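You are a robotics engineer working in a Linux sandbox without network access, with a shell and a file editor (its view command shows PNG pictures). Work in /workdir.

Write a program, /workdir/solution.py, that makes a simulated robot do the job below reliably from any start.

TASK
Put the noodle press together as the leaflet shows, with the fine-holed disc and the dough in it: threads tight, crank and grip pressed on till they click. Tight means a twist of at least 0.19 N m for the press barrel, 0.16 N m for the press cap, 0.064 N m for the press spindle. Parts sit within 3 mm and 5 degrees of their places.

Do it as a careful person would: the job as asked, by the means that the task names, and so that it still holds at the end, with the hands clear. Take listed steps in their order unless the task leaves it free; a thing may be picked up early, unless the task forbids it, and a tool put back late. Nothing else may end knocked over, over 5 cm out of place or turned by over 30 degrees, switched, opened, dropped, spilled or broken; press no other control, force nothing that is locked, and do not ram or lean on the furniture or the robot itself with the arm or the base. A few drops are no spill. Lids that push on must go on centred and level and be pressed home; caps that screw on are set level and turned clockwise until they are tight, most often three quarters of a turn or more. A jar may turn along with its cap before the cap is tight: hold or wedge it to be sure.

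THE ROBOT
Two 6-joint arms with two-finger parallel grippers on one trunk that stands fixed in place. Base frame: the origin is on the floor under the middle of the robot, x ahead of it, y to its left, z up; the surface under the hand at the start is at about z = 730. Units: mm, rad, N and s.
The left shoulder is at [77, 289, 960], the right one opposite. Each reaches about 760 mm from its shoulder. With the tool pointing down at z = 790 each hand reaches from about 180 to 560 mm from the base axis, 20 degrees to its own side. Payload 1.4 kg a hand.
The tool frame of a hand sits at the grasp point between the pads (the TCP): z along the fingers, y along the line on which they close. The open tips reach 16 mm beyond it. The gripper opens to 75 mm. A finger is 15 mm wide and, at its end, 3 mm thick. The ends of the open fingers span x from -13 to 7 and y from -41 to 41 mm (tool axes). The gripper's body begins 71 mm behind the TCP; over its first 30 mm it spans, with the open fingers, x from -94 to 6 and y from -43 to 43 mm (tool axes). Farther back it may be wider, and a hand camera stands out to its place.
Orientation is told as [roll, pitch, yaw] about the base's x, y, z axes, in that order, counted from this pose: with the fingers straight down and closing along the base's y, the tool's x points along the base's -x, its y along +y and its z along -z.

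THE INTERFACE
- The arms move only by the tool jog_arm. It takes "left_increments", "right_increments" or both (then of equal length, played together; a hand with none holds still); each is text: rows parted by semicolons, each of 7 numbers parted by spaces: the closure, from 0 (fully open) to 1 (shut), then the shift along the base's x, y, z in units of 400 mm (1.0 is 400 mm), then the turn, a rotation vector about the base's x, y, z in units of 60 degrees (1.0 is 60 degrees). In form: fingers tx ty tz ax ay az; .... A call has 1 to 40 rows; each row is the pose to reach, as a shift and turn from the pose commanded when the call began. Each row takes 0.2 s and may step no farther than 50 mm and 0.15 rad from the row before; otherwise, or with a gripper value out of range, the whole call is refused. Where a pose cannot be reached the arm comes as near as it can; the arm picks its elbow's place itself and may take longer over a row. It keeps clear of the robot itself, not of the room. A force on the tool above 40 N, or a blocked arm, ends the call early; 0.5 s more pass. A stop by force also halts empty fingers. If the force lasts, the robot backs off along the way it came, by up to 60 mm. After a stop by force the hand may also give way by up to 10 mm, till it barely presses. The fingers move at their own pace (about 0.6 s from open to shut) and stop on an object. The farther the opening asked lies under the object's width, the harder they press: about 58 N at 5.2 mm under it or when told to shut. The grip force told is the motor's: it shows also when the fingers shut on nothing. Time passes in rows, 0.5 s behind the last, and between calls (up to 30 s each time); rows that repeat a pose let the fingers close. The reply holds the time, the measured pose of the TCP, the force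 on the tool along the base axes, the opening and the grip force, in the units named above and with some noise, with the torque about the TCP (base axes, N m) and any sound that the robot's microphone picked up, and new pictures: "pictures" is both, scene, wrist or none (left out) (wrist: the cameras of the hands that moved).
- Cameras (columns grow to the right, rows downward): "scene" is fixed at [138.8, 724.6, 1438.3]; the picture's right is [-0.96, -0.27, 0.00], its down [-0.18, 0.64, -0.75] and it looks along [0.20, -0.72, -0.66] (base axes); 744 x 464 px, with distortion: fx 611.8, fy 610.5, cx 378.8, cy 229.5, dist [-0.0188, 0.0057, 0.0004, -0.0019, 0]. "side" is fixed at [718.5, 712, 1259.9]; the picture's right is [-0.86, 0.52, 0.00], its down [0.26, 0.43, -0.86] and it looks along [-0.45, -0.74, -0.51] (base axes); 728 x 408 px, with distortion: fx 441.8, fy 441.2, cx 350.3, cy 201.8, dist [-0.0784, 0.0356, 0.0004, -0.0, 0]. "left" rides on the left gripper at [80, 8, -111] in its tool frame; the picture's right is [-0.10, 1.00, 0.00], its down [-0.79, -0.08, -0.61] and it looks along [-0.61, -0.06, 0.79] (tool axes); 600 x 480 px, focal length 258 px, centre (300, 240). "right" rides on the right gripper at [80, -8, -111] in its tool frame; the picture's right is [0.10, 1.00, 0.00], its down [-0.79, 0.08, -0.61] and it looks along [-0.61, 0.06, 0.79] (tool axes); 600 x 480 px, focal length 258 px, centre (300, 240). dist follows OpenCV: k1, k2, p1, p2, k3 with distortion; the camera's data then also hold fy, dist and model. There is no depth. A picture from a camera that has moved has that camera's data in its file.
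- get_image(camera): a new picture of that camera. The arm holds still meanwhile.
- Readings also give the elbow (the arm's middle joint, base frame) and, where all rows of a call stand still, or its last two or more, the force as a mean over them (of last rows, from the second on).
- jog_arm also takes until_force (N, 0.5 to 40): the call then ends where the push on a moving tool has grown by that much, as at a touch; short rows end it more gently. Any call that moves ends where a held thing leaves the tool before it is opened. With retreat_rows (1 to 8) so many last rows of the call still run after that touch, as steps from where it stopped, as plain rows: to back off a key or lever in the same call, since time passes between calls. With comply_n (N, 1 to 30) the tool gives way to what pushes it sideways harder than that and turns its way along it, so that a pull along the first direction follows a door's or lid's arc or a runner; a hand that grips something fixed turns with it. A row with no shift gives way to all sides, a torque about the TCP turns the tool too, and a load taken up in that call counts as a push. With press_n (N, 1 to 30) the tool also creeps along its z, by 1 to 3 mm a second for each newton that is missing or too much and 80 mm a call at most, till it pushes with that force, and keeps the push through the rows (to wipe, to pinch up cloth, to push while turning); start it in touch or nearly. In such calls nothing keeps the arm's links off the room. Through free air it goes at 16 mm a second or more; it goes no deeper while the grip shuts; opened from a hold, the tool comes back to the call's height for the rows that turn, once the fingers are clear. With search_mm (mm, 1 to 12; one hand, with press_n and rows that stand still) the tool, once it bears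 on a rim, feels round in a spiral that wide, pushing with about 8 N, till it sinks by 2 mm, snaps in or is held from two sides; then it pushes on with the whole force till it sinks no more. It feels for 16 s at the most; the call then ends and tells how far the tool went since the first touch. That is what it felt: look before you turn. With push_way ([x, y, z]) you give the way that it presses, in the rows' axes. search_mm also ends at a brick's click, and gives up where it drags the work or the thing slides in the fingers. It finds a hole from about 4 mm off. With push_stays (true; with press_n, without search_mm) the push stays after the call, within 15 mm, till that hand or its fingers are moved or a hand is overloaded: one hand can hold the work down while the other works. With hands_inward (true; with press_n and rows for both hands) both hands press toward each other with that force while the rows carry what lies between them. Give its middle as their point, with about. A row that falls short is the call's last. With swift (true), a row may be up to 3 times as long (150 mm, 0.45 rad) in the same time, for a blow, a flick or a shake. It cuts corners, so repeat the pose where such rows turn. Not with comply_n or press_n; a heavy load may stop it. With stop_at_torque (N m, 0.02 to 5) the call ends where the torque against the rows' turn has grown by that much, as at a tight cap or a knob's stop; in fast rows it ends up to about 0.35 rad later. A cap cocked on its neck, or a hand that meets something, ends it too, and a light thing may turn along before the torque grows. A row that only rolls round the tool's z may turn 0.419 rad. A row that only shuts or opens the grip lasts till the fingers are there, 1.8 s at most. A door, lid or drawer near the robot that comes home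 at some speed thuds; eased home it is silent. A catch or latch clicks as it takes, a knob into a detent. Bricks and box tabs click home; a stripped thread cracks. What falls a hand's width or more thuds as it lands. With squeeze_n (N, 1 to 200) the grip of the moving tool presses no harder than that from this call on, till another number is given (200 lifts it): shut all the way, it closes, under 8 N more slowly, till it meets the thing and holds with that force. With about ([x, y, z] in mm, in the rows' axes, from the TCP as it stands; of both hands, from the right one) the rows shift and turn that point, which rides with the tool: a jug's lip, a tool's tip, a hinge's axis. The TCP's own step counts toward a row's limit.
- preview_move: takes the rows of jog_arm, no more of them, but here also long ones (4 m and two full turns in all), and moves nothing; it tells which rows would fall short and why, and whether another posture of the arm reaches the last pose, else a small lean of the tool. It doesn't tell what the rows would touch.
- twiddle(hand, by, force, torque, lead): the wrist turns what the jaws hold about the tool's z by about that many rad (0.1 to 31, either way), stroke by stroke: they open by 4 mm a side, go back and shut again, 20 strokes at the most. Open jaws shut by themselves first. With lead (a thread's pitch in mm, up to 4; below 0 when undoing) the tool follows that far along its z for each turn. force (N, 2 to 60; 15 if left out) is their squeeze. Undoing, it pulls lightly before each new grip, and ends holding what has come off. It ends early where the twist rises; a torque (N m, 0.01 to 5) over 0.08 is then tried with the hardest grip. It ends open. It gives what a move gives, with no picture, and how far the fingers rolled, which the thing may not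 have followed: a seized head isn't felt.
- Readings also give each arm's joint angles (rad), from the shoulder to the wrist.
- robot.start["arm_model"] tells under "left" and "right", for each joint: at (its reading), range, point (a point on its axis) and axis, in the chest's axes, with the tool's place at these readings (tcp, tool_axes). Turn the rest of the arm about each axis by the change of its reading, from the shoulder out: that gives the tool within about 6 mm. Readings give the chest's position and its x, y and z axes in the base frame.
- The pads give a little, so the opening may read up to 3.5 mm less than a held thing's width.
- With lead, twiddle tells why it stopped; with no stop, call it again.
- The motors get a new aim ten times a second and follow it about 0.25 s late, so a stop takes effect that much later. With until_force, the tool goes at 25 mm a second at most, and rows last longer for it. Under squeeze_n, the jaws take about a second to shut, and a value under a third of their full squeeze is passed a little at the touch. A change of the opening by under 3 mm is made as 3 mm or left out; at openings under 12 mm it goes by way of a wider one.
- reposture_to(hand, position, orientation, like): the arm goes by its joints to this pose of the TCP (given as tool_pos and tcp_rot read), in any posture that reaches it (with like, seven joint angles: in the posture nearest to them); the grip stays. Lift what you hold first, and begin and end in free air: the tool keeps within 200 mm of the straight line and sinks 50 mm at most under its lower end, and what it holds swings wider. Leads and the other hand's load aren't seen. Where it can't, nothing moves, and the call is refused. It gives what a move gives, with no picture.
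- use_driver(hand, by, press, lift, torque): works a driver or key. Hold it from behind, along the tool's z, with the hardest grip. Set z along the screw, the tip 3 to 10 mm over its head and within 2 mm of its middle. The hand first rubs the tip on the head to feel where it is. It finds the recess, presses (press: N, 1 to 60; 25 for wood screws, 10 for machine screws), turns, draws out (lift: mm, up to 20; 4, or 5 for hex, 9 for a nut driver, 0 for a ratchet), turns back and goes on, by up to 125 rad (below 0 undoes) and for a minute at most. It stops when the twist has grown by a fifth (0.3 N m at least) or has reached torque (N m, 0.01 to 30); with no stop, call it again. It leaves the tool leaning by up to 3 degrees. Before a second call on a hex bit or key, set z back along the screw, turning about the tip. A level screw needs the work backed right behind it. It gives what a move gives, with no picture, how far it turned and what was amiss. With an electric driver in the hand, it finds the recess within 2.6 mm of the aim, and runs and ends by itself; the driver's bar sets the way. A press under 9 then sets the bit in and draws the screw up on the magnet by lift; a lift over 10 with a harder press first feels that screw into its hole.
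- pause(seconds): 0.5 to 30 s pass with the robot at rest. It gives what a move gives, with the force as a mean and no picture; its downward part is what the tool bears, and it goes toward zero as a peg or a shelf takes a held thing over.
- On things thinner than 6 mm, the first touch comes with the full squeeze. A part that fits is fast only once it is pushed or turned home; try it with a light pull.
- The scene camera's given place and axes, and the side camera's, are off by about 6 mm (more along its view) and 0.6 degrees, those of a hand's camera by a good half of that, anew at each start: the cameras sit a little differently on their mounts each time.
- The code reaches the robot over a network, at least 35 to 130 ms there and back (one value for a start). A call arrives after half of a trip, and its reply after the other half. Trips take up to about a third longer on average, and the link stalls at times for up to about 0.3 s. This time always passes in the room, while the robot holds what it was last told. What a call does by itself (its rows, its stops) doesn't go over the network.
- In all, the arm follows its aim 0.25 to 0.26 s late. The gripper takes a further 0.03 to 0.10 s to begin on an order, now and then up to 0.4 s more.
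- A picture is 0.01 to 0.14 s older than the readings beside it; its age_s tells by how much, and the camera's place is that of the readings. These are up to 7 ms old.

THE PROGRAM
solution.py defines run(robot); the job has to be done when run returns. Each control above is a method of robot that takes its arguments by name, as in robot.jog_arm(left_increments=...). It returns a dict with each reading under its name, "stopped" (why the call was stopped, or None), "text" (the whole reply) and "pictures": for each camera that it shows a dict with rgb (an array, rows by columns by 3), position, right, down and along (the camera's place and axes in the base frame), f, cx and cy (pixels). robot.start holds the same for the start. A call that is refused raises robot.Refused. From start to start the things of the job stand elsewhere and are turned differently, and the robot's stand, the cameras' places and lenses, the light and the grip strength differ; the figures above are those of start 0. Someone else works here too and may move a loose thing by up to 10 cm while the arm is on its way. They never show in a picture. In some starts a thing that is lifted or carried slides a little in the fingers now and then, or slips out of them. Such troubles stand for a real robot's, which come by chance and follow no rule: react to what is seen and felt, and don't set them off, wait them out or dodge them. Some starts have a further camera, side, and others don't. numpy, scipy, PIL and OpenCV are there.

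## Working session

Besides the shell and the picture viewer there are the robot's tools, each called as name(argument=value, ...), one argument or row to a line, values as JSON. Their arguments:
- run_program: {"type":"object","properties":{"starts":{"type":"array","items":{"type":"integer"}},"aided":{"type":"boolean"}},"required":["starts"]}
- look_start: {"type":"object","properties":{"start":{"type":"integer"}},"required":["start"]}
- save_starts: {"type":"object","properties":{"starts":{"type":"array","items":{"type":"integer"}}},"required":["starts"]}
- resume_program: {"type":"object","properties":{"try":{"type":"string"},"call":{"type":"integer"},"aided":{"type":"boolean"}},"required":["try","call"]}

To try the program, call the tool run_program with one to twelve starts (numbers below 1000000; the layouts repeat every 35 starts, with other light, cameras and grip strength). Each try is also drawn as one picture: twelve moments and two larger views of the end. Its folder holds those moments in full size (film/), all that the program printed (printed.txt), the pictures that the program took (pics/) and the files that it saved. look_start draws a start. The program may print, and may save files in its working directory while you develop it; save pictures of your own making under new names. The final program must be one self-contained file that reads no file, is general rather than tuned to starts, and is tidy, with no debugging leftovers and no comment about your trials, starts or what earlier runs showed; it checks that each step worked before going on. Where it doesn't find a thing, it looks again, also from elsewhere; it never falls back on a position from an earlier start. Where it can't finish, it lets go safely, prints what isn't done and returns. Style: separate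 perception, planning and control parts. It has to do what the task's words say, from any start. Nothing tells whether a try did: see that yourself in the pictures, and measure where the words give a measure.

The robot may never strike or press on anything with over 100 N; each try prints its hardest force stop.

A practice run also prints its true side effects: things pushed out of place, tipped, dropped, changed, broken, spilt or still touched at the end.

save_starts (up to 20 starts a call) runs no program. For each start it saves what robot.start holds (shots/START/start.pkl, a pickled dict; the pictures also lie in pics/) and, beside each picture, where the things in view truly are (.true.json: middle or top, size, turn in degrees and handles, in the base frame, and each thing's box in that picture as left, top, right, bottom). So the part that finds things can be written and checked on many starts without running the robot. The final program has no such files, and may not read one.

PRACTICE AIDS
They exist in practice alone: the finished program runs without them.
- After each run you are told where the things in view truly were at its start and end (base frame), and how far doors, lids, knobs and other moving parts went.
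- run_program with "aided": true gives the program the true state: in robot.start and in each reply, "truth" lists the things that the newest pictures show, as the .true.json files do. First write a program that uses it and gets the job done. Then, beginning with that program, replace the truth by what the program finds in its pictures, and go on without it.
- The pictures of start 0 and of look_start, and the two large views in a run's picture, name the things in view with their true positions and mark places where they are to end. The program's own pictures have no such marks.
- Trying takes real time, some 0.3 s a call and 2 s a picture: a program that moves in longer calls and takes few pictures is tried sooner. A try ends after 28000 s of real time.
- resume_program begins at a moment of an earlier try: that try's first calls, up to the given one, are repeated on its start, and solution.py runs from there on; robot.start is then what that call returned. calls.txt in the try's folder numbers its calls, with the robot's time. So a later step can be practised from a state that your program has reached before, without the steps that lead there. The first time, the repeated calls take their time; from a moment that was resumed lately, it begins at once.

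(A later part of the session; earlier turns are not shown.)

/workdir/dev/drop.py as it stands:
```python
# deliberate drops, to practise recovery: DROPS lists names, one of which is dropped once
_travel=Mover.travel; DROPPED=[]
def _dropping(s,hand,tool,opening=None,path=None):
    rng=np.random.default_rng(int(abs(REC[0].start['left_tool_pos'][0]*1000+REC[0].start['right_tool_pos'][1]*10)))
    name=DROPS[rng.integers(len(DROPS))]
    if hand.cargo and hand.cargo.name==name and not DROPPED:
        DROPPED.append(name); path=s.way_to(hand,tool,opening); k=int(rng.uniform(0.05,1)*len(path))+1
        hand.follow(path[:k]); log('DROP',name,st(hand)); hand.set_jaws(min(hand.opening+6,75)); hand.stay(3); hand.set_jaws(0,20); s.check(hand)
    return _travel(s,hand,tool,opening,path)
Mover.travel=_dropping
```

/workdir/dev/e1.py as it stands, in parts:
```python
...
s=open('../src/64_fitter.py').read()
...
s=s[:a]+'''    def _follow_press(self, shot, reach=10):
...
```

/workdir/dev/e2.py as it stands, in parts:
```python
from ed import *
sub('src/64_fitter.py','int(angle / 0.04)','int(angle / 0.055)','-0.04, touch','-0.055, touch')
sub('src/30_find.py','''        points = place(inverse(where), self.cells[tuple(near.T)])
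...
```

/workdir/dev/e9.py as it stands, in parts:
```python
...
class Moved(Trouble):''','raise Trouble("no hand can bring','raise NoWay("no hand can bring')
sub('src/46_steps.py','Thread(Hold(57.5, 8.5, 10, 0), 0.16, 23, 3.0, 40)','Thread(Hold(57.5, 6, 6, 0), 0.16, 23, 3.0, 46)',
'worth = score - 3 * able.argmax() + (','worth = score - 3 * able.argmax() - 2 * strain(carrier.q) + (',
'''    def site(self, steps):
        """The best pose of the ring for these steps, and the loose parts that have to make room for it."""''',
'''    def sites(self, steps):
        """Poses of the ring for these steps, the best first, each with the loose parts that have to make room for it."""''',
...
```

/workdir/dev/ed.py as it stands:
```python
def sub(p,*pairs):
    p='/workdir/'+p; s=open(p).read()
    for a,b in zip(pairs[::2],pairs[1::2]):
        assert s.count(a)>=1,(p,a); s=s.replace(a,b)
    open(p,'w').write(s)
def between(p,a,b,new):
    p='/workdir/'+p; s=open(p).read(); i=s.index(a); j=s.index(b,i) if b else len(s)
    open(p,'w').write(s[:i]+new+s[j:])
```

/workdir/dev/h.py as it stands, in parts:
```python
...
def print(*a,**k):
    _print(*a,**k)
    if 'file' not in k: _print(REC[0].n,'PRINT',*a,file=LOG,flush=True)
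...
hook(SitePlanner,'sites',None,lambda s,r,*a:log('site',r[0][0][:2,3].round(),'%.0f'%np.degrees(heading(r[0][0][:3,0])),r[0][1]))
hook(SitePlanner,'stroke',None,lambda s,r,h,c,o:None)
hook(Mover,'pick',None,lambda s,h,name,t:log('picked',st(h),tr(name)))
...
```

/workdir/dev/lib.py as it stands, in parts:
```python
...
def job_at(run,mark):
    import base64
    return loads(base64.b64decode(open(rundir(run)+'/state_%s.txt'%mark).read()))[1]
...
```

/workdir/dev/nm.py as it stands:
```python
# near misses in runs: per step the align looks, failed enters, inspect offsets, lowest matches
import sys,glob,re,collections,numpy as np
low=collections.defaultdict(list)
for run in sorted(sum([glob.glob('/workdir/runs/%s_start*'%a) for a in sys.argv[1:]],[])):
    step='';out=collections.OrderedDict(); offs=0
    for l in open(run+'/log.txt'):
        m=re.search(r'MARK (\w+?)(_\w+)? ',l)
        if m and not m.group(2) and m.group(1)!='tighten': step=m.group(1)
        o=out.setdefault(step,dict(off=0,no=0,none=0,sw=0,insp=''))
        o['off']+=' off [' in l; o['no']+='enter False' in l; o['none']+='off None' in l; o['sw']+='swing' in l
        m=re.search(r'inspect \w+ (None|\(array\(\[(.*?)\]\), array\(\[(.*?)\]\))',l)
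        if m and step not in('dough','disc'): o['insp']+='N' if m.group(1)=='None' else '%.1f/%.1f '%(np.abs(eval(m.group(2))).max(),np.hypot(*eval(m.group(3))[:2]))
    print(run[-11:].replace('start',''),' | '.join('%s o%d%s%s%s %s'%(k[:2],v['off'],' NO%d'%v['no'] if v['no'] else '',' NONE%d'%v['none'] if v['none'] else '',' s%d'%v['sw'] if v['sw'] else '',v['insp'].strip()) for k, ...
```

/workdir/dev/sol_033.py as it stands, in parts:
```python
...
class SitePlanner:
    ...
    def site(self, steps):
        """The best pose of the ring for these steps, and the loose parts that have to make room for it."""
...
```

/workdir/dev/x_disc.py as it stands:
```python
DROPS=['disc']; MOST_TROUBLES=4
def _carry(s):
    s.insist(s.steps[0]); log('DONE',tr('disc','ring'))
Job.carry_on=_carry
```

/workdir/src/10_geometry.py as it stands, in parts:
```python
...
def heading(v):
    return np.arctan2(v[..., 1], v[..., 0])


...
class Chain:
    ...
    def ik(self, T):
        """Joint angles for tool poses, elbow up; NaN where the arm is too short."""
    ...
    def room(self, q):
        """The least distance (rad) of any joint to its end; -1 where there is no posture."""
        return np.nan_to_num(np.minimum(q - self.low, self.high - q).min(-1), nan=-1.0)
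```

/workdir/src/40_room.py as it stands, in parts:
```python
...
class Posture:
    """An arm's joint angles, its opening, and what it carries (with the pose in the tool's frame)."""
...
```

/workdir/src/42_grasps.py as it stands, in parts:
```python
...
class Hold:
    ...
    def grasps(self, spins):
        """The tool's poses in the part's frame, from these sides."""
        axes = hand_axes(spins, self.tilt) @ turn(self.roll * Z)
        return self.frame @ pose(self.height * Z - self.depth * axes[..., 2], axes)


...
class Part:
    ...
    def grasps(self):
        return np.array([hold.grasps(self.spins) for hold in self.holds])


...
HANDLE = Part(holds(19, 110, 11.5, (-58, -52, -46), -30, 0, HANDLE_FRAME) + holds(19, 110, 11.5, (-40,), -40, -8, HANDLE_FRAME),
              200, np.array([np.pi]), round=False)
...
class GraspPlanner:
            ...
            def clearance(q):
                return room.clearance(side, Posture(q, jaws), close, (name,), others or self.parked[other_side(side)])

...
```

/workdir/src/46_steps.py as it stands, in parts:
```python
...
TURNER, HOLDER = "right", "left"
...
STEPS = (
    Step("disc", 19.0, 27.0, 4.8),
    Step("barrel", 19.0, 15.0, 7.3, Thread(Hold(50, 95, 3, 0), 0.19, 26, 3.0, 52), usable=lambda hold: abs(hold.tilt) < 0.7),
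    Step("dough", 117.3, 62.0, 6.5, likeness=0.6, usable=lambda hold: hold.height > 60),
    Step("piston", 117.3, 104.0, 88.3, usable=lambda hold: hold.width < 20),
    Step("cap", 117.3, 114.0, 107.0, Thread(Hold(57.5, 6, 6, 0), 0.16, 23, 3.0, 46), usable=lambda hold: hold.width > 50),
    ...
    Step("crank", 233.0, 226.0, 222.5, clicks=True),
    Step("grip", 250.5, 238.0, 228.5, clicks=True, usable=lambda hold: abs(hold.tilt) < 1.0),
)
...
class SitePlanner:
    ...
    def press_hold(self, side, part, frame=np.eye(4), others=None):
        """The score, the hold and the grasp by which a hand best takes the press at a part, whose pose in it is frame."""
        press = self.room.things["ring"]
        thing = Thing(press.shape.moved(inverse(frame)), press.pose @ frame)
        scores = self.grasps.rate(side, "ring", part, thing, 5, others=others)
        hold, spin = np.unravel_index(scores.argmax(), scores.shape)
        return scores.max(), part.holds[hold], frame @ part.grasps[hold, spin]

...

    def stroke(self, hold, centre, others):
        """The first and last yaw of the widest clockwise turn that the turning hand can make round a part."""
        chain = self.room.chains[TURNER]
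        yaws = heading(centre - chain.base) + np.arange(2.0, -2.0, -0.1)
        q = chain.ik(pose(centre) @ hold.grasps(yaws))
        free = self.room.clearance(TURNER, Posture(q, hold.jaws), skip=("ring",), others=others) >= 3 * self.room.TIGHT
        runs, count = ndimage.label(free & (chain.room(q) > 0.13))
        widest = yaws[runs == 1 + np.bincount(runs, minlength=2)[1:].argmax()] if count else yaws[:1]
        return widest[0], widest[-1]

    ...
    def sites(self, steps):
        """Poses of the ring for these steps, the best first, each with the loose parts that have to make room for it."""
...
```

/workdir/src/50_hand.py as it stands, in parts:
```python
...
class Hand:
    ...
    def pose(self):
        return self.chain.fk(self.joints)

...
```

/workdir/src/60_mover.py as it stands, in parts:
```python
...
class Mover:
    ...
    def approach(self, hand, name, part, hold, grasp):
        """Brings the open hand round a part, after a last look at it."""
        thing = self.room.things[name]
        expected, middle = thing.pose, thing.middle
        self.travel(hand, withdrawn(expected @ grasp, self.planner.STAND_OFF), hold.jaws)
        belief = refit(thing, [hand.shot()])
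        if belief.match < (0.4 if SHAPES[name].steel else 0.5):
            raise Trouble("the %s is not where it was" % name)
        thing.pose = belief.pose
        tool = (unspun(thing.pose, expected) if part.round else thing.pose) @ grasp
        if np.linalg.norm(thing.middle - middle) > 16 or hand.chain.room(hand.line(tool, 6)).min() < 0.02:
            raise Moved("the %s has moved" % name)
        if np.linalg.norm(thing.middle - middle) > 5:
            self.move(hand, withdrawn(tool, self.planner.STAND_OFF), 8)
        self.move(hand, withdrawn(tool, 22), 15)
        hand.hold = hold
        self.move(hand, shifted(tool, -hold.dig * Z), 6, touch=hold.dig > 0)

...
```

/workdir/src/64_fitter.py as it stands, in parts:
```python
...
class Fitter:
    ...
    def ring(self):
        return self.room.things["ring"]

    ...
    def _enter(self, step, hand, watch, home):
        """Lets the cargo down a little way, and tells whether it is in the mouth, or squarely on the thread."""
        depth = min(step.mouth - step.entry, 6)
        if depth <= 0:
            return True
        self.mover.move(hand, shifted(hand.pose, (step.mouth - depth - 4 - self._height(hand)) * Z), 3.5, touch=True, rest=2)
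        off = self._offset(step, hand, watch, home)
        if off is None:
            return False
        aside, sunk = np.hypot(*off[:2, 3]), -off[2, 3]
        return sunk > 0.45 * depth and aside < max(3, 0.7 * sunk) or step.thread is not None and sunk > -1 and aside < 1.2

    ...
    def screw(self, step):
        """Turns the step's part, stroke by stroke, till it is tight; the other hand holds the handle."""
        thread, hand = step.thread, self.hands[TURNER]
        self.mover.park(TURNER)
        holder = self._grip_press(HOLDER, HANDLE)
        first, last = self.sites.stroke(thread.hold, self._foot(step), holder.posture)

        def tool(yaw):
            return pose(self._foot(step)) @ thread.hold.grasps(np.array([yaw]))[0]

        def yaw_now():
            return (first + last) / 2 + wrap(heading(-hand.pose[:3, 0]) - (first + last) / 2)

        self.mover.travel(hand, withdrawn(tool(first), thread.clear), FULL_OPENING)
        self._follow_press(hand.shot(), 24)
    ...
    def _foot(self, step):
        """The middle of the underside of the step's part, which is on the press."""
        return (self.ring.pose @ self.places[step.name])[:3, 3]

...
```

```bash
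cd /workdir; sed -i 's/0.4 if SHAPES\[name\].steel else 0.5/0.4 if thing.shape.solids[0].steel else 0.5/' src/60_mover.py; grep -h "inspect grip" runs/04[24]_*/log.txt | cut -c1-175; echo; sed -n '/MARK barrel_on/,/inspect barrel/p' runs/044_start15/log.txt | grep "swing\|press \[" | cut -c1-170 | sed 's/right pos//' | head -50
```

```text
669 inspect grip (array([-0.6, -0.6,  2.4]), array([-0.3, -0.7, -0. ]), 'yaw 69.6') grip [200, -152, 990] y-171 t0 [972, 1007]; ring [263, -81, 751] y-110 t0 [742, 761]
604 inspect grip (array([ 0.3, -0.5,  1.4]), array([-0.1,  0.2, -0. ]), 'yaw 59.7') grip [225, -231, 990] y-111 t0 [972, 1007]; ring [301, -175, 751] y-121 t0 [742, 761]
764 inspect grip (array([ 0.3, -0. ,  2. ]), array([-0.1, -0.4, -0.2]), 'yaw 74.9') grip [296, -245, 990] y-140 t0 [972, 1007]; ring [359, -181, 751] y-106 t0 [742, 761]
620 inspect grip (array([ 0.4, -0.6,  2. ]), array([ 0.5, -0. ,  0. ]), 'yaw 70.4') grip [251, -166, 990] y-112 t0 [972, 1007]; ring [303, -82, 751] y-108 t0 [742, 761]
689 inspect grip (array([ 0.4, -0.5,  1.7]), array([-0.2, -0. , -0.1]), 'yaw 73.1') grip [284, -154, 990] y-114 t0 [972, 1007]; ring [343, -81, 751] y-105 t0 [742, 761]
627 inspect grip (array([-0.4, -0.9,  1.9]), array([-0. , -0.5,  0.1]), 'yaw 85.7') grip [261, -222, 990] y-94 t0 [972, 1007]; ring [305, -141, 751] y-93 t0 [742, 761]
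714 inspect grip (array([-0.1, -0.4,  2.4]), array([-0.1, -0.2,  0.1]), 'yaw 71.5') grip [330, -261, 990] y-112 t0 [972, 1007]; ring [396, -201, 751] y-107 t0 [742, 761]
708 inspect grip (array([ 0.1, -0.5,  1.8]), array([ 0.2, -0.2, -0. ]), 'yaw 82.1') grip [377, -257, 990] y-125 t0 [972, 1007]; ring [431, -188, 751] y-96 t0 [742, 761]
826 inspect grip (array([-0.3,  1.1,  2.8]), array([-0. ,  0. ,  0.1]), 'yaw 105.2') grip [391, -167, 990] y-123 t0 [972, 1007]; ring [325, -129, 751] y-73 t0 [742, 761]
657 inspect grip (array([-0. , -0.3,  2.5]), array([ 0.2,  0.1, -0. ]), 'yaw 72.2') grip [292, -245, 990] y-124 t0 [972, 1007]; ring [359, -191, 751] y-107 t0 [742, 761]
695 inspect grip (array([ 0.2, -0. ,  3.5]), array([-0.3, -0.3, -0.2]), 'yaw 70.5') grip [243, -148, 990] y-157 t0 [972, 1007]; ring [308, -84, 751] y-107 t0 [742, 761]

129   press [ 330.1 -229.   742.6] 15.0 barrel [323, -230, 811] y-116 t0 [756, 866]; ring [336, -182, 751] y-106 t0 [742, 761]
131   press [ 328.9 -229.1  742.5] 15.0 barrel [323, -230, 811] y-116 t0 [756, 866]; ring [336, -182, 751] y-106 t0 [742, 761]
134   swing -0.5  [ 329.9 -229.1  853.5] F [ 3.2  1.9 -1.6] T [-0.11  0.25  0.06] w 49.7 gf 23.7 []
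137   press [ 329.5 -229.1  742.7] 14.8 barrel [323, -231, 811] y-145 t0 [756, 866]; ring [336, -183, 752] y-106 t0 [742, 761]
140   swing -0.5  [ 330.6 -231.   857.9] F [4.5 2.2 0. ] T [-0.15  0.49  0.07] w 49.7 gf 24.0 []
143   press [ 331.1 -230.3  742.5] 14.5 barrel [323, -231, 811] y-173 t0 [756, 866]; ring [337, -183, 752] y-105 t0 [742, 761]
146   swing -0.5  [ 330.6 -232.7  854.5] F [ 3.8  1.6 -1.4] T [0.08 0.2  0.08] w 49.0 gf 23.0 []
149   press [ 329.6 -229.6  742.6] 14.3 barrel [323, -231, 811] y158 t0 [756, 866]; ring [337, -183, 752] y-106 t0 [742, 761]
152   swing -0.5  [ 330.8 -228.2  853.1] F [ 3.1  1.3 -0.4] T [-0.14  0.24  0.02] w 49.7 gf 22.3 []
155   press [ 331.5 -230.   742.6] 14.0 barrel [324, -232, 810] y130 t0 [755, 865]; ring [337, -183, 751] y-105 t0 [742, 761]
158   swing -0.5  [ 331.9 -233.3  857.3] F [ 3.  -0.1 -0.5] T [0.02 0.07 0.05] w 50.0 gf 22.4 []
161   press [ 330.6 -230.1  742.6] 13.8 barrel [324, -232, 810] y103 t0 [755, 865]; ring [337, -184, 752] y-105 t0 [742, 761]
164   swing -0.5  [ 331.3 -231.   856.8] F [1.3 0.7 0.5] T [0.04 0.1  0.07] w 49.7 gf 22.5 []
167   press [ 330.9 -230.4  742.4] 13.6 barrel [324, -232, 810] y75 t0 [755, 865]; ring [337, -184, 752] y-105 t0 [742, 761]
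170   swing -0.5  [ 331.2 -230.9  853.8] F [2.7 0.  0.1] T [-0.07  0.3   0.11] w 49.0 gf 23.3 []
173   press [ 330.9 -230.5  742.9] 13.3 barrel [324, -232, 810] y46 t0 [755, 865]; ring [337, -184, 752] y-105 t0 [742, 761]
176   swing -0.5  [ 332.5 -233.8  854.2] F [ 3.   1.9 -1.1] T [-0.13  0.14  0.05] w 49.7 gf 22.6 []
179   press [ 331.2 -230.6  743. ] 13.1 barrel [325, -232, 809] y18 t0 [754, 864]; ring [338, -184, 751] y-105 t0 [742, 761]
182   swing -0.5  [ 332.3 -234.5  856.3] F [3.5 0.1 0.8] T [-0.07  0.29  0.07] w 50.0 gf 21.7 []
185   press [ 331.2 -230.4  743.1] 12.8 barrel [325, -233, 809] y-10 t0 [754, 864]; ring [338, -184, 752] y-105 t0 [742, 761]
188   swing -0.5  [ 332.3 -232.4  853.7] F [1.9 1.3 0.2] T [0.04 0.1  0.09] w 49.7 gf 22.9 []
191   press [ 333.2 -232.   742.8] 12.6 barrel [325, -233, 809] y-39 t0 [754, 864]; ring [338, -185, 752] y-105 t0 [742, 761]
194   swing -0.5  [ 334.3 -236.1  852.1] F [ 2.8 -0.9 -1.2] T [0.06 0.07 0.12] w 49.0 gf 22.4 []
197   press [ 333.1 -231.   742.7] 12.4 barrel [326, -233, 809] y-68 t0 [754, 864]; ring [338, -185, 752] y-105 t0 [742, 761]
200   swing -0.5  [ 335.1 -234.8  854.7] F [ 0.9  1.5 -0.1] T [-0.03 -0.02  0.1 ] w 49.7 gf 23.4 []
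203   press [ 332.  -231.6  743.1] 12.1 barrel [326, -233, 809] y-94 t0 [753, 864]; ring [339, -185, 752] y-105 t0 [742, 761]
206   swing -0.5  [ 333.9 -233.3  855.1] F [1.6 0.7 0.9] T [-0.03  0.16  0.12] w 50.0 gf 21.6 []
209   press [ 333.5 -230.8  742.9] 11.9 barrel [326, -233, 808] y-122 t0 [753, 863]; ring [339, -185, 751] y-105 t0 [742, 761]
212   swing -0.5  [ 334.  -234.2  856.6] F [2.5 0.4 1.3] T [0.01 0.01 0.08] w 49.7 gf 23.4 []
215   press [ 332.9 -231.3  742.5] 11.6 barrel [326, -233, 808] y-150 t0 [753, 863]; ring [339, -185, 751] y-105 t0 [742, 761]
218   swing -0.5  [ 333.7 -232.6  854.8] F [2.  0.6 2.3] T [-0.01  0.03  0.06] w 49.0 gf 23.8 []
221   press [ 332.4 -231.6  742.3] 11.4 barrel [326, -233, 808] y-178 t0 [753, 863]; ring [339, -185, 751] y-105 t0 [742, 761]
224   swing -0.5  [ 334.3 -233.9  853.5] F [1.7 0.5 0.3] T [-0.04  0.13  0.05] w 49.7 gf 21.7 []
227   press [ 332.7 -232.2  742.2] 11.2 barrel [326, -233, 808] y155 t0 [753, 863]; ring [339, -185, 751] y-105 t0 [742, 761]
230   swing -0.5  [ 334.3 -235.8  854.5] F [4.1 1.1 2.4] T [-0.15  0.49  0.05] w 49.7 gf 23.2 []
233   press [ 331.7 -231.   743.2] 10.9 barrel [326, -233, 807] y128 t0 [752, 862]; ring [339, -185, 752] y-105 t0 [742, 761]
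236   swing -0.5  [ 334.4 -235.4  855.9] F [2.9 1.6 1.7] T [-0.02  0.32  0.03] w 49.7 gf 22.4 []
239   press [ 333.7 -231.3  742.6] 10.7 barrel [326, -233, 807] y99 t0 [752, 862]; ring [339, -185, 751] y-105 t0 [742, 761]
242   swing -0.5  [ 334.8 -233.9  853.2] F [ 3.5  0.6 -0.1] T [-0.03  0.28  0.11] w 49.3 gf 22.4 []
245   press [ 333.2 -231.6  743.2] 10.4 barrel [327, -233, 807] y71 t0 [752, 862]; ring [339, -185, 751] y-105 t0 [742, 761]
248   swing -0.5  [ 333.9 -233.4  854.8] F [ 2.4  0.8 -0.5] T [0.   0.1  0.05] w 49.3 gf 22.5 []
251   press [ 332.9 -232.1  742.6] 10.2 barrel [326, -234, 807] y43 t0 [752, 862]; ring [339, -185, 751] y-105 t0 [742, 761]
254   swing -0.5  [ 334.2 -234.5  852.8] F [ 2.1  0.6 -1. ] T [-0.02  0.09  0.08] w 50.0 gf 22.8 []
257   press [ 332.8 -232.2  742.5] 10.0 barrel [326, -234, 806] y15 t0 [751, 861]; ring [339, -185, 752] y-105 t0 [742, 761]
260   swing -0.5  [ 333.9 -235.5  852.3] F [ 3.7  1.2 -0.7] T [-0.12  0.31  0.04] w 49.7 gf 28.1 []
263   press [ 333.4 -231.9  743. ] 9.7 barrel [326, -234, 806] y-14 t0 [751, 861]; ring [339, -186, 752] y-105 t0 [742, 761]
266   swing -0.5  [ 334.7 -236.   851.2] F [2.8 0.7 2.2] T [-0.04  0.28  0.1 ] w 49.0 gf 22.6 []
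269   press [ 333.3 -232.2  742.7] 9.5 barrel [326, -234, 806] y-42 t0 [751, 861]; ring [339, -186, 751] y-105 t0 [742, 761]
272   swing -0.5  [ 335.  -235.1  852.2] F [ 1.9 -0.1  1.7] T [ 0.03 -0.05  0.07] w 49.3 gf 21.9 []
275   press [ 333.7 -231.9  742.9] 9.3 barrel [327, -234, 806] y-69 t0 [751, 861]; ring [339, -186, 751] y-105 t0 [742, 761]
```

```bash
cd /workdir; sed -n '/stock missing.*spindle/,/MARK spindle_on/p' runs/044_start29/log.txt | grep "off\|enter\|plan sp\|picked" | tail -21 | cut -c1-230
```

```text
548 picked right pos [ 388.4 -161.1  796.5] F [ 0.1  1.  -1.4] T [ 0.06 -0.03 -0.01] w 20.2 gf 56.9 [] grip [393, -149, 783] y-40 t85 [765, 800]
561 picked right pos [ 345.  -489.9  792.2] F [ 0.1  1.4 -1.3] T [-0.03  0.   -0.02] w 21.4 gf 56.9 [] grip [365, -473, 784] y-34 t87 [769, 799]
566 plan spindle [('right', -45, 103, 12, [332, -182, 873], 1)]
573 picked right pos [ 381.4 -417.2  815.9] F [ 0.7 -0.3 -3.1] T [-0.03 -0.05  0.02] w 20.6 gf 57.0 [] spindle [432, -375, 799] y-52 t86 [783, 815]
578   off [-5.2  1.  22.8] [  0.8  -2.3 165.7] F [-0.1  0.8 -0.2] spindle [339, -175, 957] y-177 t1 [897, 1017]; cap [338, -171, 864] y12 t0 [849, 879]
583   off [-0.9 -1.9  5.9] [ -1.2   0.5 165.7] F [-1.2  1.3  0.2] spindle [340, -172, 940] y-177 t1 [881, 1000]; cap [338, -171, 864] y12 t0 [849, 879]
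588   off [ 1.  -0.2  0.1] [  0.    0.1 165.8] F [-0.7  0.4  0.3] spindle [337, -170, 935] y-177 t1 [875, 995]; cap [338, -171, 864] y12 t0 [849, 879]
593   off [0.5 1.4 4.5] [ -0.1  -0.7 165.8] F [-1.6  1.8 -0.3] spindle [337, -171, 939] y-176 t1 [879, 998]; cap [338, -171, 864] y12 t0 [849, 879]
598   off [-1.7  0.8  4.5] [  0.8   0.1 166. ] F [-0.7  0.1  0.5] spindle [337, -172, 939] y-176 t1 [879, 999]; cap [338, -171, 864] y12 t0 [849, 879]
603   off [0.7 0.3 0.1] [ -0.2  -0.7 166.1] F [ 2.3 -2.2  0.3] spindle [338, -171, 934] y-176 t1 [874, 994]; cap [338, -171, 864] y12 t0 [849, 879]
608   off [ 0.9 -0.9  2.1] [ -0.5   0.2 165.7] F [ 0.8 -1.5  1.8] spindle [339, -170, 936] y-176 t0 [877, 996]; cap [338, -171, 864] y12 t0 [849, 879]
611   off [ 1.1  0.6 -2.2] [ -1.2  -0.1 165.5] F [-0.9 -1.4  5.1] spindle [338, -171, 932] y-176 t0 [873, 992]; cap [338, -171, 864] y12 t0 [849, 879]
611 enter False right pos [ 332.1 -190.7  984.4] F [-0.9 -1.4  5.1] T [-0.25  0.09  0.01] w 20.6 gf 57.2 []
616   off [ 1.2 -0.4 17.2] [ -0.6   0.8 163.5] F [ 0.3  0.4 -2.6] spindle [338, -173, 954] y-176 t1 [895, 1014]; cap [337, -175, 864] y14 t0 [849, 879]
621   off [ 2.1 -0.8  5.5] [ -0.1  -0.3 163.7] F [ 0.  -0.1 -0.1] spindle [338, -173, 943] y-175 t0 [884, 1003]; cap [337, -175, 864] y14 t0 [849, 879]
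626   off [-1.5  0.8  3.6] [  0.5   0.3 163.2] F [-0.6  0.7 -0.6] spindle [337, -176, 942] y-176 t1 [883, 1002]; cap [337, -175, 864] y14 t0 [849, 879]
631   off [2.3 1.6 2.7] [ -0.2  -0.4 163.7] F [0.1 0.6 0.5] spindle [335, -173, 941] y-175 t0 [881, 1000]; cap [337, -175, 864] y14 t0 [849, 879]
636   off [-1.7  0.9  3.9] [  0.5   0.6 163.8] F [ 0.5 -0.3 -0.7] spindle [337, -176, 942] y-175 t1 [883, 1002]; cap [337, -175, 864] y14 t0 [849, 879]
641   off [0.2 0.7 2.6] [ -0.8   0.  163.8] F [-2.7  0.9 -0.1] spindle [337, -175, 940] y-175 t0 [880, 1000]; cap [337, -175, 864] y14 t0 [849, 879]
644   off [ 0.5  0.9 -5.7] [ -1.5   0.  163.8] F [-0.4  0.5  2. ] spindle [337, -175, 932] y-175 t0 [873, 992]; cap [337, -175, 864] y14 t0 [849, 879]
644 enter True right pos [ 331.5 -195.8  984.8] F [-0.4  0.5  2. ] T [-0.25  0.04  0.  ] w 20.6 gf 56.8 []
```

```bash
cd /workdir/dev; cat > /tmp/e.py <<'EOF'
from ed import *
sub('src/46_steps.py','250.5, 238.0, 228.5','250.5, 238.0, 230.3')
sub('src/64_fitter.py','step.thread is not None and sunk > -1 and aside < 1.2','step.thread is not None and sunk > -1 and aside < 1.3 + 0.3 * sunk')
EOF
PYTHONPATH=. python3 /tmp/e.py; cat > /tmp/t.py <<'EOF'
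from lib import *
j=job_at('044_start15','barrel_on'); s=j.sites; room=j.room; f=j.fitter; step=STEPS[1]; hold=step.thread.hold
room.postures=dict(j.grasps.parked)
print(f.ring.pose[:3,3],np.degrees(heading(f.ring.pose[:3,0])),j.site[:3,3],np.degrees(heading(j.site[:3,0])))
sc,h,g=s.press_hold(HOLDER,HANDLE,others=j.grasps.parked['right']); print(sc,np.degrees(h.tilt))
others=Posture(room.chains[HOLDER].ik(f.ring.pose@g),19)
c=f._foot(step); chain=room.chains[TURNER]; yaws=heading(c-chain.base)+np.arange(2,-2,-0.2)
q=chain.ik(pose(c)@hold.grasps(yaws))
print(yaws.round(1)); print(chain.room(q).round(2))
print(room.clearance(TURNER,Posture(q,hold.jaws),skip=('ring',),others=others).round())
print(room.clearance(TURNER,Posture(q,hold.jaws),skip=tuple(room.things),others=others).round())
print(s.stroke(hold,c,others))
EOF
PYTHONPATH=. python3 /tmp/t.py; grep -n "out of reach" ../runs/044_start15/texts.txt | head -3; for r in ../runs/044_*; do echo $(grep swing $r/log.txt | awk '{print $3}' | uniq -c | awk '$2<-0.2{printf "%sx%s ",$1,$2}'); done
```

```text
32x-0.5 1x-0.5 4x-3.9 1x-3.9
9x-1.9 4x-3.9 1x-3.9
10x-1.7 8x-2.1 7x-3.9
7x-2.5 8x-2.2 18x-1.4 1x-1.4
16x-1.0 12x-1.4

12x-1.4 10x-1.6 7x-3.9
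12x-1.3 1x-1.3 4x-3.9 1x-3.9 7x-3.9
8x-2.2 8x-2.0 7x-3.9
9x-1.9 4x-3.9 1x-3.9 7x-3.9Traceback (most recent call last):
  File "/tmp/t.py", line 1, in <module>
    from lib import *
  File "/workdir/dev/lib.py", line 3, in <module>
    for _f in sorted(glob.glob('/workdir/src/*.py')): exec(compile(open(_f).read(),_f,'exec'),globals())
                                                      ~~~~^^^^^^^^^^^^^^^^^^^^^^^^^^^^^^^^^^^^^^^^^^^^^^
  File "/workdir/src/00_head.py", line 10, in <module>
    import cv2
ModuleNotFoundError: No module named 'cv2'
```

```bash
cd /workdir/dev; echo $PYTHONPATH; cp /tmp/t.py t.py; python3 t.py
```

```text
[ 328.79 -228.65  739.76] 75.8352027743878 [ 329.27 -227.17  742.  ] 73.99999999992647
-inf -58.00000000000001
[ 2.3  2.1  1.9  1.7  1.5  1.3  1.1  0.9  0.7  0.5  0.3  0.1 -0.1 -0.3 -0.5 -0.7 -0.9 -1.1 -1.3 -1.5]
[0.23 0.43 0.63 0.7  0.7  0.69 0.68 0.68 0.67 0.67 0.67 0.67 0.67 0.68 0.68 0.69 0.7  0.7  0.6  0.4 ]
[ -2.  -4.  -4. -10. -13. -10.  -5.  -5. -10. -13.  -8.   4.  13.  17.  17.  20.  24.  31.  24.  13.]
[ -2.  -4.  -4. -10. -13. -10.  -5.  -5. -10. -13.  -8.   4.  13.  17.  17.  20.  24.  31.  24.  13.]
(np.float64(-0.34019893186618616), np.float64(-1.4401989318661872))
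```

```bash
cd /workdir/dev; cat > /tmp/e.py <<'EOF'
from ed import *
sub('src/46_steps.py','def stroke(self, hold, centre, others):','def stroke(self, hold, centre, others, least=15.0):','others=others) >= 3 * self.room.TIGHT','others=others) >= least')
sub('src/64_fitter.py','''        first, last = self.sites.stroke(thread.hold, self._foot(step), holder.posture)
''','''        for least in (15, 10, 5):
            first, last = self.sites.stroke(thread.hold, self._foot(step), holder.posture, least)
            if first - last > 0.9:
                break
''')
EOF
cp /tmp/e.py e.py; python3 e.py; sed -i "s/lambda s,r,h,c,o:None/lambda s,r,*a:None/" h.py; cd ..; dev/go.sh
```

```text
(no output)
```

run_program(
  starts=[702,711,724,727,703,709,714,731,710,723],
  aided=true,
)

```text
start 702: the program ran to its end; ended at 1670 s after 907 calls; force stops 0; side effects: pr spindle is still touched; picture: runs/045_start702/film.png
truly, at the start (base frame, mm): fine-holed disc middle [379.0, 135.0, 753.0], turned -90.0 degrees; dough roll middle [682.0, 134.0, 766.0], turned -21.0 degrees; press piston middle [608.0, -34.0, 754.0], turned 61.0 degrees; press barrel middle [449.0, -332.0, 767.0], turned 73.0 degrees; press cap middle [337.0, -105.0, 757.0], turned -108.0 degrees; press spindle middle [559.0, -410.0, 801.0], turned -90.0 degrees; press crank middle [449.0, -415.0, 764.0], turned -90.0 degrees; wooden crank grip middle [464.0, -502.0, 753.0], turned -178.0 degrees; ribbon disc middle [379.0, 220.0, 753.0], turned -90.0 degrees; blue parts board middle [469.0, -120.0, 753.0], turned -90.0 degrees; press ring middle [509.0, -90.0, 751.0], turned -90.0 degrees; star disc middle [379.0, 50.0, 753.0], turned -90.0 degrees
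truly, at the end (base frame, mm): fine-holed disc middle [336.0, -203.0, 747.0], turned -112.0 degrees; dough roll middle [334.0, -203.0, 789.0], turned -38.0 degrees; press piston middle [335.0, -203.0, 842.0], turned 44.0 degrees; press barrel middle [336.0, -203.0, 804.0], turned 172.0 degrees; press cap middle [336.0, -203.0, 864.0], turned 63.0 degrees; press spindle middle [336.0, -203.0, 916.0], turned -50.0 degrees; press crank middle [449.0, -416.0, 764.0], turned -90.0 degrees; wooden crank grip middle [465.0, -502.0, 753.0], turned -178.0 degrees; press ring middle [339.0, -153.0, 751.0], turned -93.0 degrees; blue parts board middle [469.0, -120.0, 753.0], turned -90.0 degrees; ribbon disc middle [379.0, 220.0, 753.0], turned -90.0 degrees; star disc middle [379.0, 50.0, 753.0], turned -90.0 degrees
Trouble with the piston: the piston is not where it was.
Trouble with the piston: the crank is nowhere to be seen.
Trouble with the crank: no hand can bring the crank to its place.
Trouble with the crank: no hand can bring the crank to its place.
Trouble with the crank: the jaws closed to 8 mm on the ring.
Trouble with the crank: the jaws closed to 8 mm on the ring.

start 711: the program ran to its end; ended at 1117 s after 573 calls; force stops 0; side effects: none; picture: runs/045_start711/film.png
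truly, at the start (base frame, mm): fine-holed disc middle [329.0, 235.0, 753.0], turned -90.0 degrees; dough roll middle [640.0, 63.0, 770.0], turned 113.0 degrees; press piston middle [569.0, 290.0, 754.0], turned -8.0 degrees; press barrel middle [310.0, 27.0, 767.0], turned 100.0 degrees; press cap middle [273.0, -290.0, 757.0], turned -137.0 degrees; press spindle middle [509.0, -310.0, 801.0], turned -90.0 degrees; press crank middle [399.0, -315.0, 764.0], turned -90.0 degrees; wooden crank grip middle [515.0, 33.0, 753.0], turned -98.0 degrees; star disc middle [329.0, 150.0, 753.0], turned -90.0 degrees; press ring middle [459.0, 10.0, 751.0], turned -90.0 degrees; blue parts board middle [419.0, -20.0, 753.0], turned -90.0 degrees; ribbon disc middle [329.0, 320.0, 753.0], turned -90.0 degrees
truly, at the end (base frame, mm): fine-holed disc middle [286.0, -161.0, 747.0], turned -31.0 degrees; dough roll middle [90.0, -189.0, 65.0], turned 121.0 degrees; press piston middle [287.0, -161.0, 760.0], turned -48.0 degrees; press barrel middle [287.0, -161.0, 804.0], turned 29.0 degrees; press cap middle [273.0, -290.0, 757.0], turned -137.0 degrees; press spindle middle [509.0, -310.0, 801.0], turned -90.0 degrees; press crank middle [399.0, -316.0, 764.0], turned -90.0 degrees; wooden crank grip middle [515.0, 33.0, 753.0], turned -98.0 degrees; press ring middle [314.0, -119.0, 751.0], turned -123.0 degrees; ribbon disc middle [329.0, 320.0, 753.0], turned -90.0 degrees; blue parts board middle [419.0, -20.0, 753.0], turned -90.0 degrees; star disc middle [329.0, 150.0, 753.0], turned -90.0 degrees
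Trouble with the barrel: the barrel is not where it was.
Trouble with the dough: the right hand was stopped (out of reach).
While freeing the hands: the right hand was stopped (out of reach).
While freeing the hands: there is no free way for the left hand.
Trouble with the piston: the piston does not sit in its place.
Trouble with the piston: the piston does not sit in its place.
Trouble with the piston: the piston does not sit in its place.
Trouble with the piston: the piston does not sit in its place.

start 724: the program ran to its end; ended at 1237 s after 632 calls; force stops 0; side effects: none; picture: runs/045_start724/film.png
truly, at the start (base frame, mm): fine-holed disc middle [379.0, 85.0, 753.0], turned -90.0 degrees; dough roll middle [545.0, -10.0, 783.0], turned 126.0 degrees; press piston middle [548.0, 193.0, 754.0], turned -136.0 degrees; press barrel middle [298.0, -196.0, 767.0], turned 141.0 degrees; press cap middle [405.0, -131.0, 757.0], turned -85.0 degrees; press spindle middle [559.0, -460.0, 801.0], turned -90.0 degrees; press crank middle [449.0, -465.0, 764.0], turned -90.0 degrees; wooden crank grip middle [588.0, -535.0, 753.0], turned -134.0 degrees; blue parts board middle [469.0, -170.0, 753.0], turned -90.0 degrees; press ring middle [509.0, -140.0, 751.0], turned -90.0 degrees; star disc middle [379.0, 0.0, 753.0], turned -90.0 degrees; ribbon disc middle [379.0, 170.0, 753.0], turned -90.0 degrees
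truly, at the end (base frame, mm): fine-holed disc middle [333.0, -315.0, 747.0], turned 126.0 degrees; dough roll middle [334.0, -314.0, 789.0], turned 95.0 degrees; press piston middle [334.0, -314.0, 842.0], turned 144.0 degrees; press barrel middle [334.0, -314.0, 804.0], turned 73.0 degrees; press cap middle [334.0, -314.0, 864.0], turned 77.0 degrees; press spindle middle [334.0, -314.0, 916.0], turned -78.0 degrees; press crank middle [309.0, -320.0, 978.0], turned -167.0 degrees; wooden crank grip middle [283.0, -326.0, 990.0], turned -137.0 degrees; press ring middle [337.0, -264.0, 751.0], turned -93.0 degrees; ribbon disc middle [379.0, 170.0, 753.0], turned -90.0 degrees; blue parts board middle [469.0, -170.0, 753.0], turned -90.0 degrees
The noodle press is put together.

start 727: the program ran to its end; ended at 1687 s after 900 calls; force stops 1, the hardest at 40 N; side effects: none; picture: runs/045_start727/film.png
truly, at the start (base frame, mm): fine-holed disc middle [379.0, 85.0, 753.0], turned -90.0 degrees; dough roll middle [690.0, 6.0, 755.0], turned -92.0 degrees; press piston middle [485.0, 227.0, 754.0], turned -135.0 degrees; press barrel middle [625.0, -256.0, 767.0], turned -40.0 degrees; press cap middle [605.0, -537.0, 757.0], turned 169.0 degrees; press spindle middle [559.0, -460.0, 801.0], turned -90.0 degrees; press crank middle [449.0, -465.0, 764.0], turned -90.0 degrees; wooden crank grip middle [278.0, -98.0, 747.0], turned -173.0 degrees; star disc middle [379.0, 0.0, 753.0], turned -90.0 degrees; ribbon disc middle [379.0, 170.0, 753.0], turned -90.0 degrees; press ring middle [509.0, -140.0, 751.0], turned -90.0 degrees; blue parts board middle [469.0, -170.0, 753.0], turned -90.0 degrees
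truly, at the end (base frame, mm): fine-holed disc middle [333.0, -227.0, 747.0], turned 130.0 degrees; dough roll middle [334.0, -228.0, 789.0], turned -16.0 degrees; press piston middle [334.0, -228.0, 842.0], turned 172.0 degrees; press barrel middle [334.0, -228.0, 804.0], turned 16.0 degrees; press cap middle [334.0, -228.0, 864.0], turned 13.0 degrees; press spindle middle [334.0, -228.0, 916.0], turned -64.0 degrees; press crank middle [310.0, -237.0, 978.0], turned -159.0 degrees; wooden crank grip middle [285.0, -247.0, 990.0], turned -5.0 degrees; press ring middle [338.0, -178.0, 751.0], turned -94.0 degrees; ribbon disc middle [379.0, 169.0, 753.0], turned -90.0 degrees; blue parts board middle [469.0, -171.0, 753.0], turned -90.0 degrees
Trouble with the dough: the left hand was stopped (stopped in row 2 (left hand): the force on the tool passed its limit at 40 N (the readings are from after the stop); the commanded pose is now the measured one).
While freeing the hands: there is no free way for the left hand.
Trouble with the dough: there is no free way for the left hand.
While freeing the hands: there is no free way for the left hand.
Trouble with the grip: the grip is not where it was.
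The noodle press is put together.

start 703: the program ran to its end; ended at 1126 s after 584 calls; force stops 0; side effects: none; picture: runs/045_start703/film.png
truly, at the start (base frame, mm): fine-holed disc middle [329.0, 235.0, 753.0], turned -90.0 degrees; dough roll middle [392.0, 278.0, 783.0], turned 68.0 degrees; press piston middle [231.0, 82.0, 751.0], turned -174.0 degrees; press barrel middle [595.0, 24.0, 767.0], turned 163.0 degrees; press cap middle [519.0, -172.0, 757.0], turned 108.0 degrees; press spindle middle [509.0, -310.0, 801.0], turned -90.0 degrees; press crank middle [399.0, -315.0, 764.0], turned -90.0 degrees; wooden crank grip middle [331.0, -107.0, 753.0], turned -112.0 degrees; star disc middle [329.0, 150.0, 753.0], turned -90.0 degrees; press ring middle [459.0, 10.0, 751.0], turned -90.0 degrees; ribbon disc middle [329.0, 320.0, 753.0], turned -90.0 degrees; blue parts board middle [419.0, -20.0, 753.0], turned -90.0 degrees
truly, at the end (base frame, mm): fine-holed disc middle [371.0, -192.0, 747.0], turned 151.0 degrees; dough roll middle [373.0, -191.0, 789.0], turned 34.0 degrees; press piston middle [372.0, -192.0, 842.0], turned 98.0 degrees; press barrel middle [372.0, -192.0, 804.0], turned 30.0 degrees; press cap middle [372.0, -192.0, 864.0], turned -137.0 degrees; press spindle middle [371.0, -192.0, 916.0], turned -64.0 degrees; press crank middle [349.0, -204.0, 978.0], turned -152.0 degrees; wooden crank grip middle [325.0, -216.0, 990.0], turned -163.0 degrees; ribbon disc middle [329.0, 320.0, 753.0], turned -90.0 degrees; star disc middle [329.0, 150.0, 753.0], turned -90.0 degrees; press ring middle [387.0, -145.0, 751.0], turned -108.0 degrees
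The noodle press is put together.

start 709: the program ran to its end; ended at 1571 s after 837 calls; force stops 0; side effects: none; picture: runs/045_start709/film.png
truly, at the start (base frame, mm): fine-holed disc middle [329.0, 135.0, 753.0], turned -90.0 degrees; dough roll middle [475.0, 155.0, 783.0], turned 60.0 degrees; press piston middle [263.0, 56.0, 754.0], turned 82.0 degrees; press barrel middle [593.0, -222.0, 767.0], turned -138.0 degrees; press cap middle [263.0, -291.0, 757.0], turned 59.0 degrees; press spindle middle [509.0, -410.0, 801.0], turned -90.0 degrees; press crank middle [399.0, -415.0, 764.0], turned -90.0 degrees; wooden crank grip middle [549.0, -145.0, 753.0], turned -63.0 degrees; star disc middle [329.0, 50.0, 753.0], turned -90.0 degrees; blue parts board middle [419.0, -120.0, 753.0], turned -90.0 degrees; ribbon disc middle [329.0, 220.0, 753.0], turned -90.0 degrees; press ring middle [459.0, -90.0, 751.0], turned -90.0 degrees
truly, at the end (base frame, mm): fine-holed disc middle [340.0, -193.0, 747.0], turned -33.0 degrees; dough roll middle [341.0, -192.0, 789.0], turned 23.0 degrees; press piston middle [340.0, -193.0, 842.0], turned 46.0 degrees; press barrel middle [339.0, -193.0, 804.0], turned 47.0 degrees; press cap middle [339.0, -193.0, 864.0], turned -39.0 degrees; press spindle middle [339.0, -193.0, 916.0], turned -45.0 degrees; press crank middle [423.0, -414.0, 750.0], turned -85.0 degrees; wooden crank grip middle [549.0, -146.0, 753.0], turned -63.0 degrees; ribbon disc middle [329.0, 220.0, 753.0], turned -90.0 degrees; press ring middle [353.0, -145.0, 751.0], turned -105.0 degrees; blue parts board middle [419.0, -120.0, 753.0], turned -90.0 degrees; star disc middle [329.0, 50.0, 753.0], turned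 -90.0 degrees
Trouble with the disc: the right hand was stopped (the barrel slipped out).
Trouble with the barrel: the barrel is not where it was.
Trouble with the barrel: the left hand was stopped (the barrel slipped out).
Trouble with the crank: no hand can bring the crank to its place.
Trouble with the crank: no hand can bring the crank to its place.
Trouble with the crank: no hand can bring the crank to its place.

start 714: the program ran to its end; ended at 1344 s after 693 calls; force stops 0; side effects: none; picture: runs/045_start714/film.png
truly, at the start (base frame, mm): fine-holed disc middle [329.0, 135.0, 753.0], turned -90.0 degrees; dough roll middle [372.0, -88.0, 783.0], turned -177.0 degrees; press piston middle [300.0, -56.0, 754.0], turned 177.0 degrees; press barrel middle [605.0, -23.0, 766.0], turned 9.0 degrees; press cap middle [514.0, -295.0, 757.0], turned 86.0 degrees; press spindle middle [509.0, -410.0, 801.0], turned -90.0 degrees; press crank middle [399.0, -415.0, 764.0], turned -90.0 degrees; wooden crank grip middle [249.0, -303.0, 753.0], turned -68.0 degrees; star disc middle [329.0, 50.0, 753.0], turned -90.0 degrees; ribbon disc middle [329.0, 220.0, 753.0], turned -90.0 degrees; press ring middle [459.0, -90.0, 751.0], turned -90.0 degrees; blue parts board middle [419.0, -120.0, 753.0], turned -90.0 degrees
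truly, at the end (base frame, mm): fine-holed disc middle [332.0, -206.0, 747.0], turned -118.0 degrees; dough roll middle [332.0, -208.0, 789.0], turned 158.0 degrees; press piston middle [332.0, -206.0, 842.0], turned 157.0 degrees; press barrel middle [331.0, -206.0, 804.0], turned 44.0 degrees; press cap middle [331.0, -206.0, 864.0], turned -24.0 degrees; press spindle middle [331.0, -206.0, 916.0], turned -58.0 degrees; press crank middle [310.0, -220.0, 978.0], turned -147.0 degrees; wooden crank grip middle [288.0, -235.0, 990.0], turned -137.0 degrees; ribbon disc middle [329.0, 220.0, 753.0], turned -90.0 degrees; press ring middle [344.0, -158.0, 751.0], turned -105.0 degrees; blue parts board middle [419.0, -120.0, 753.0], turned -90.0 degrees; star disc middle [329.0, 50.0, 753.0], turned -90.0 degrees
Trouble with the disc: the right hand was stopped (the barrel slipped out).
The noodle press is put together.

start 731: the program ran to its end; ended at 1180 s after 609 calls; force stops 0; side effects: none; picture: runs/045_start731/film.png
truly, at the start (base frame, mm): fine-holed disc middle [329.0, 135.0, 753.0], turned -90.0 degrees; dough roll middle [639.0, -14.0, 753.0], turned -112.0 degrees; press piston middle [364.0, -105.0, 754.0], turned 104.0 degrees; press barrel middle [592.0, -420.0, 767.0], turned 166.0 degrees; press cap middle [461.0, -306.0, 757.0], turned -143.0 degrees; press spindle middle [509.0, -410.0, 801.0], turned -90.0 degrees; press crank middle [399.0, -415.0, 764.0], turned -90.0 degrees; wooden crank grip middle [523.0, -447.0, 753.0], turned 175.0 degrees; star disc middle [329.0, 50.0, 753.0], turned -90.0 degrees; ribbon disc middle [329.0, 220.0, 753.0], turned -90.0 degrees; press ring middle [459.0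, -90.0, 751.0], turned -90.0 degrees; blue parts board middle [419.0, -120.0, 753.0], turned -90.0 degrees
truly, at the end (base frame, mm): fine-holed disc middle [304.0, -194.0, 747.0], turned 120.0 degrees; dough roll middle [307.0, -194.0, 789.0], turned -98.0 degrees; press piston middle [306.0, -194.0, 842.0], turned 112.0 degrees; press barrel middle [305.0, -194.0, 804.0], turned 66.0 degrees; press cap middle [305.0, -194.0, 864.0], turned 66.0 degrees; press spindle middle [305.0, -194.0, 916.0], turned -46.0 degrees; press crank middle [287.0, -212.0, 978.0], turned -135.0 degrees; wooden crank grip middle [268.0, -231.0, 990.0], turned -153.0 degrees; ribbon disc middle [329.0, 220.0, 753.0], turned -90.0 degrees; press ring middle [306.0, -144.0, 751.0], turned -91.0 degrees; blue parts board middle [419.0, -120.0, 753.0], turned -90.0 degrees; star disc middle [329.0, 50.0, 753.0], turned -90.0 degrees
The noodle press is put together.

start 710: the program ran to its end; ended at 1685 s after 916 calls; force stops 0; side effects: none; picture: runs/045_start710/film.png
truly, at the start (base frame, mm): fine-holed disc middle [429.0, 135.0, 753.0], turned -90.0 degrees; dough roll middle [541.0, 35.0, 783.0], turned 152.0 degrees; press piston middle [387.0, -31.0, 754.0], turned 102.0 degrees; press barrel middle [349.0, -187.0, 767.0], turned 91.0 degrees; press cap middle [464.0, -225.0, 757.0], turned -44.0 degrees; press spindle middle [609.0, -410.0, 801.0], turned -90.0 degrees; press crank middle [499.0, -415.0, 764.0], turned -90.0 degrees; wooden crank grip middle [350.0, -332.0, 753.0], turned -110.0 degrees; ribbon disc middle [429.0, 220.0, 753.0], turned -90.0 degrees; blue parts board middle [519.0, -120.0, 753.0], turned -90.0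 degrees; press ring middle [559.0, -90.0, 751.0], turned -90.0 degrees; star disc middle [429.0, 50.0, 753.0], turned -90.0 degrees
truly, at the end (base frame, mm): fine-holed disc middle [378.0, -176.0, 747.0], turned -112.0 degrees; dough roll middle [377.0, -177.0, 789.0], turned 126.0 degrees; press piston middle [377.0, -176.0, 842.0], turned 78.0 degrees; press barrel middle [378.0, -177.0, 804.0], turned 53.0 degrees; press cap middle [378.0, -177.0, 864.0], turned 150.0 degrees; press spindle middle [378.0, -177.0, 916.0], turned -37.0 degrees; press crank middle [362.0, -196.0, 978.0], turned -129.0 degrees; wooden crank grip middle [345.0, -217.0, 990.0], turned -176.0 degrees; ribbon disc middle [429.0, 219.0, 753.0], turned -90.0 degrees; press ring middle [384.0, -127.0, 751.0], turned -97.0 degrees; star disc middle [429.0, 49.0, 753.0], turned -90.0 degrees
The noodle press is put together.

start 723: the program ran to its end; ended at 1368 s after 711 calls; force stops 0; side effects: none; picture: runs/045_start723/film.png
truly, at the start (base frame, mm): fine-holed disc middle [329.0, 185.0, 753.0], turned -90.0 degrees; dough roll middle [638.0, 85.0, 760.0], turned 172.0 degrees; press piston middle [335.0, -70.0, 754.0], turned -42.0 degrees; press barrel middle [242.0, -200.0, 767.0], turned 8.0 degrees; press cap middle [498.0, -171.0, 757.0], turned -105.0 degrees; press spindle middle [509.0, -360.0, 801.0], turned -90.0 degrees; press crank middle [399.0, -365.0, 764.0], turned -90.0 degrees; wooden crank grip middle [301.0, -219.0, 753.0], turned -21.0 degrees; star disc middle [329.0, 100.0, 753.0], turned -90.0 degrees; blue parts board middle [419.0, -70.0, 753.0], turned -90.0 degrees; press ring middle [459.0, -40.0, 751.0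], turned -90.0 degrees; ribbon disc middle [329.0, 270.0, 753.0], turned -90.0 degrees
truly, at the end (base frame, mm): fine-holed disc middle [330.0, -124.0, 747.0], turned 131.0 degrees; dough roll middle [328.0, -124.0, 789.0], turned 66.0 degrees; press piston middle [330.0, -124.0, 842.0], turned -60.0 degrees; press barrel middle [329.0, -124.0, 804.0], turned 30.0 degrees; press cap middle [329.0, -124.0, 864.0], turned 133.0 degrees; press spindle middle [329.0, -124.0, 916.0], turned -44.0 degrees; press crank middle [495.0, -289.0, 750.0], turned -103.0 degrees; wooden crank grip middle [301.0, -220.0, 753.0], turned -21.0 degrees; ribbon disc middle [329.0, 270.0, 753.0], turned -90.0 degrees; star disc middle [329.0, 100.0, 753.0], turned -90.0 degrees; press ring middle [341.0, -76.0, 751.0], turned -104.0 degrees; blue parts board middle [419.0, -70.0, 753.0], turned -90.0 degrees
Trouble with the crank: the right hand was stopped (the crank slipped out).
Trouble with the crank: the crank is not where it was.
Trouble with the crank: no hand can bring the crank to its place.
Trouble with the crank: no hand can bring the crank to its place.
Trouble with the crank: no hand can bring the crank to its place.
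Trouble with the crank: no hand can bring the crank to its place.
```

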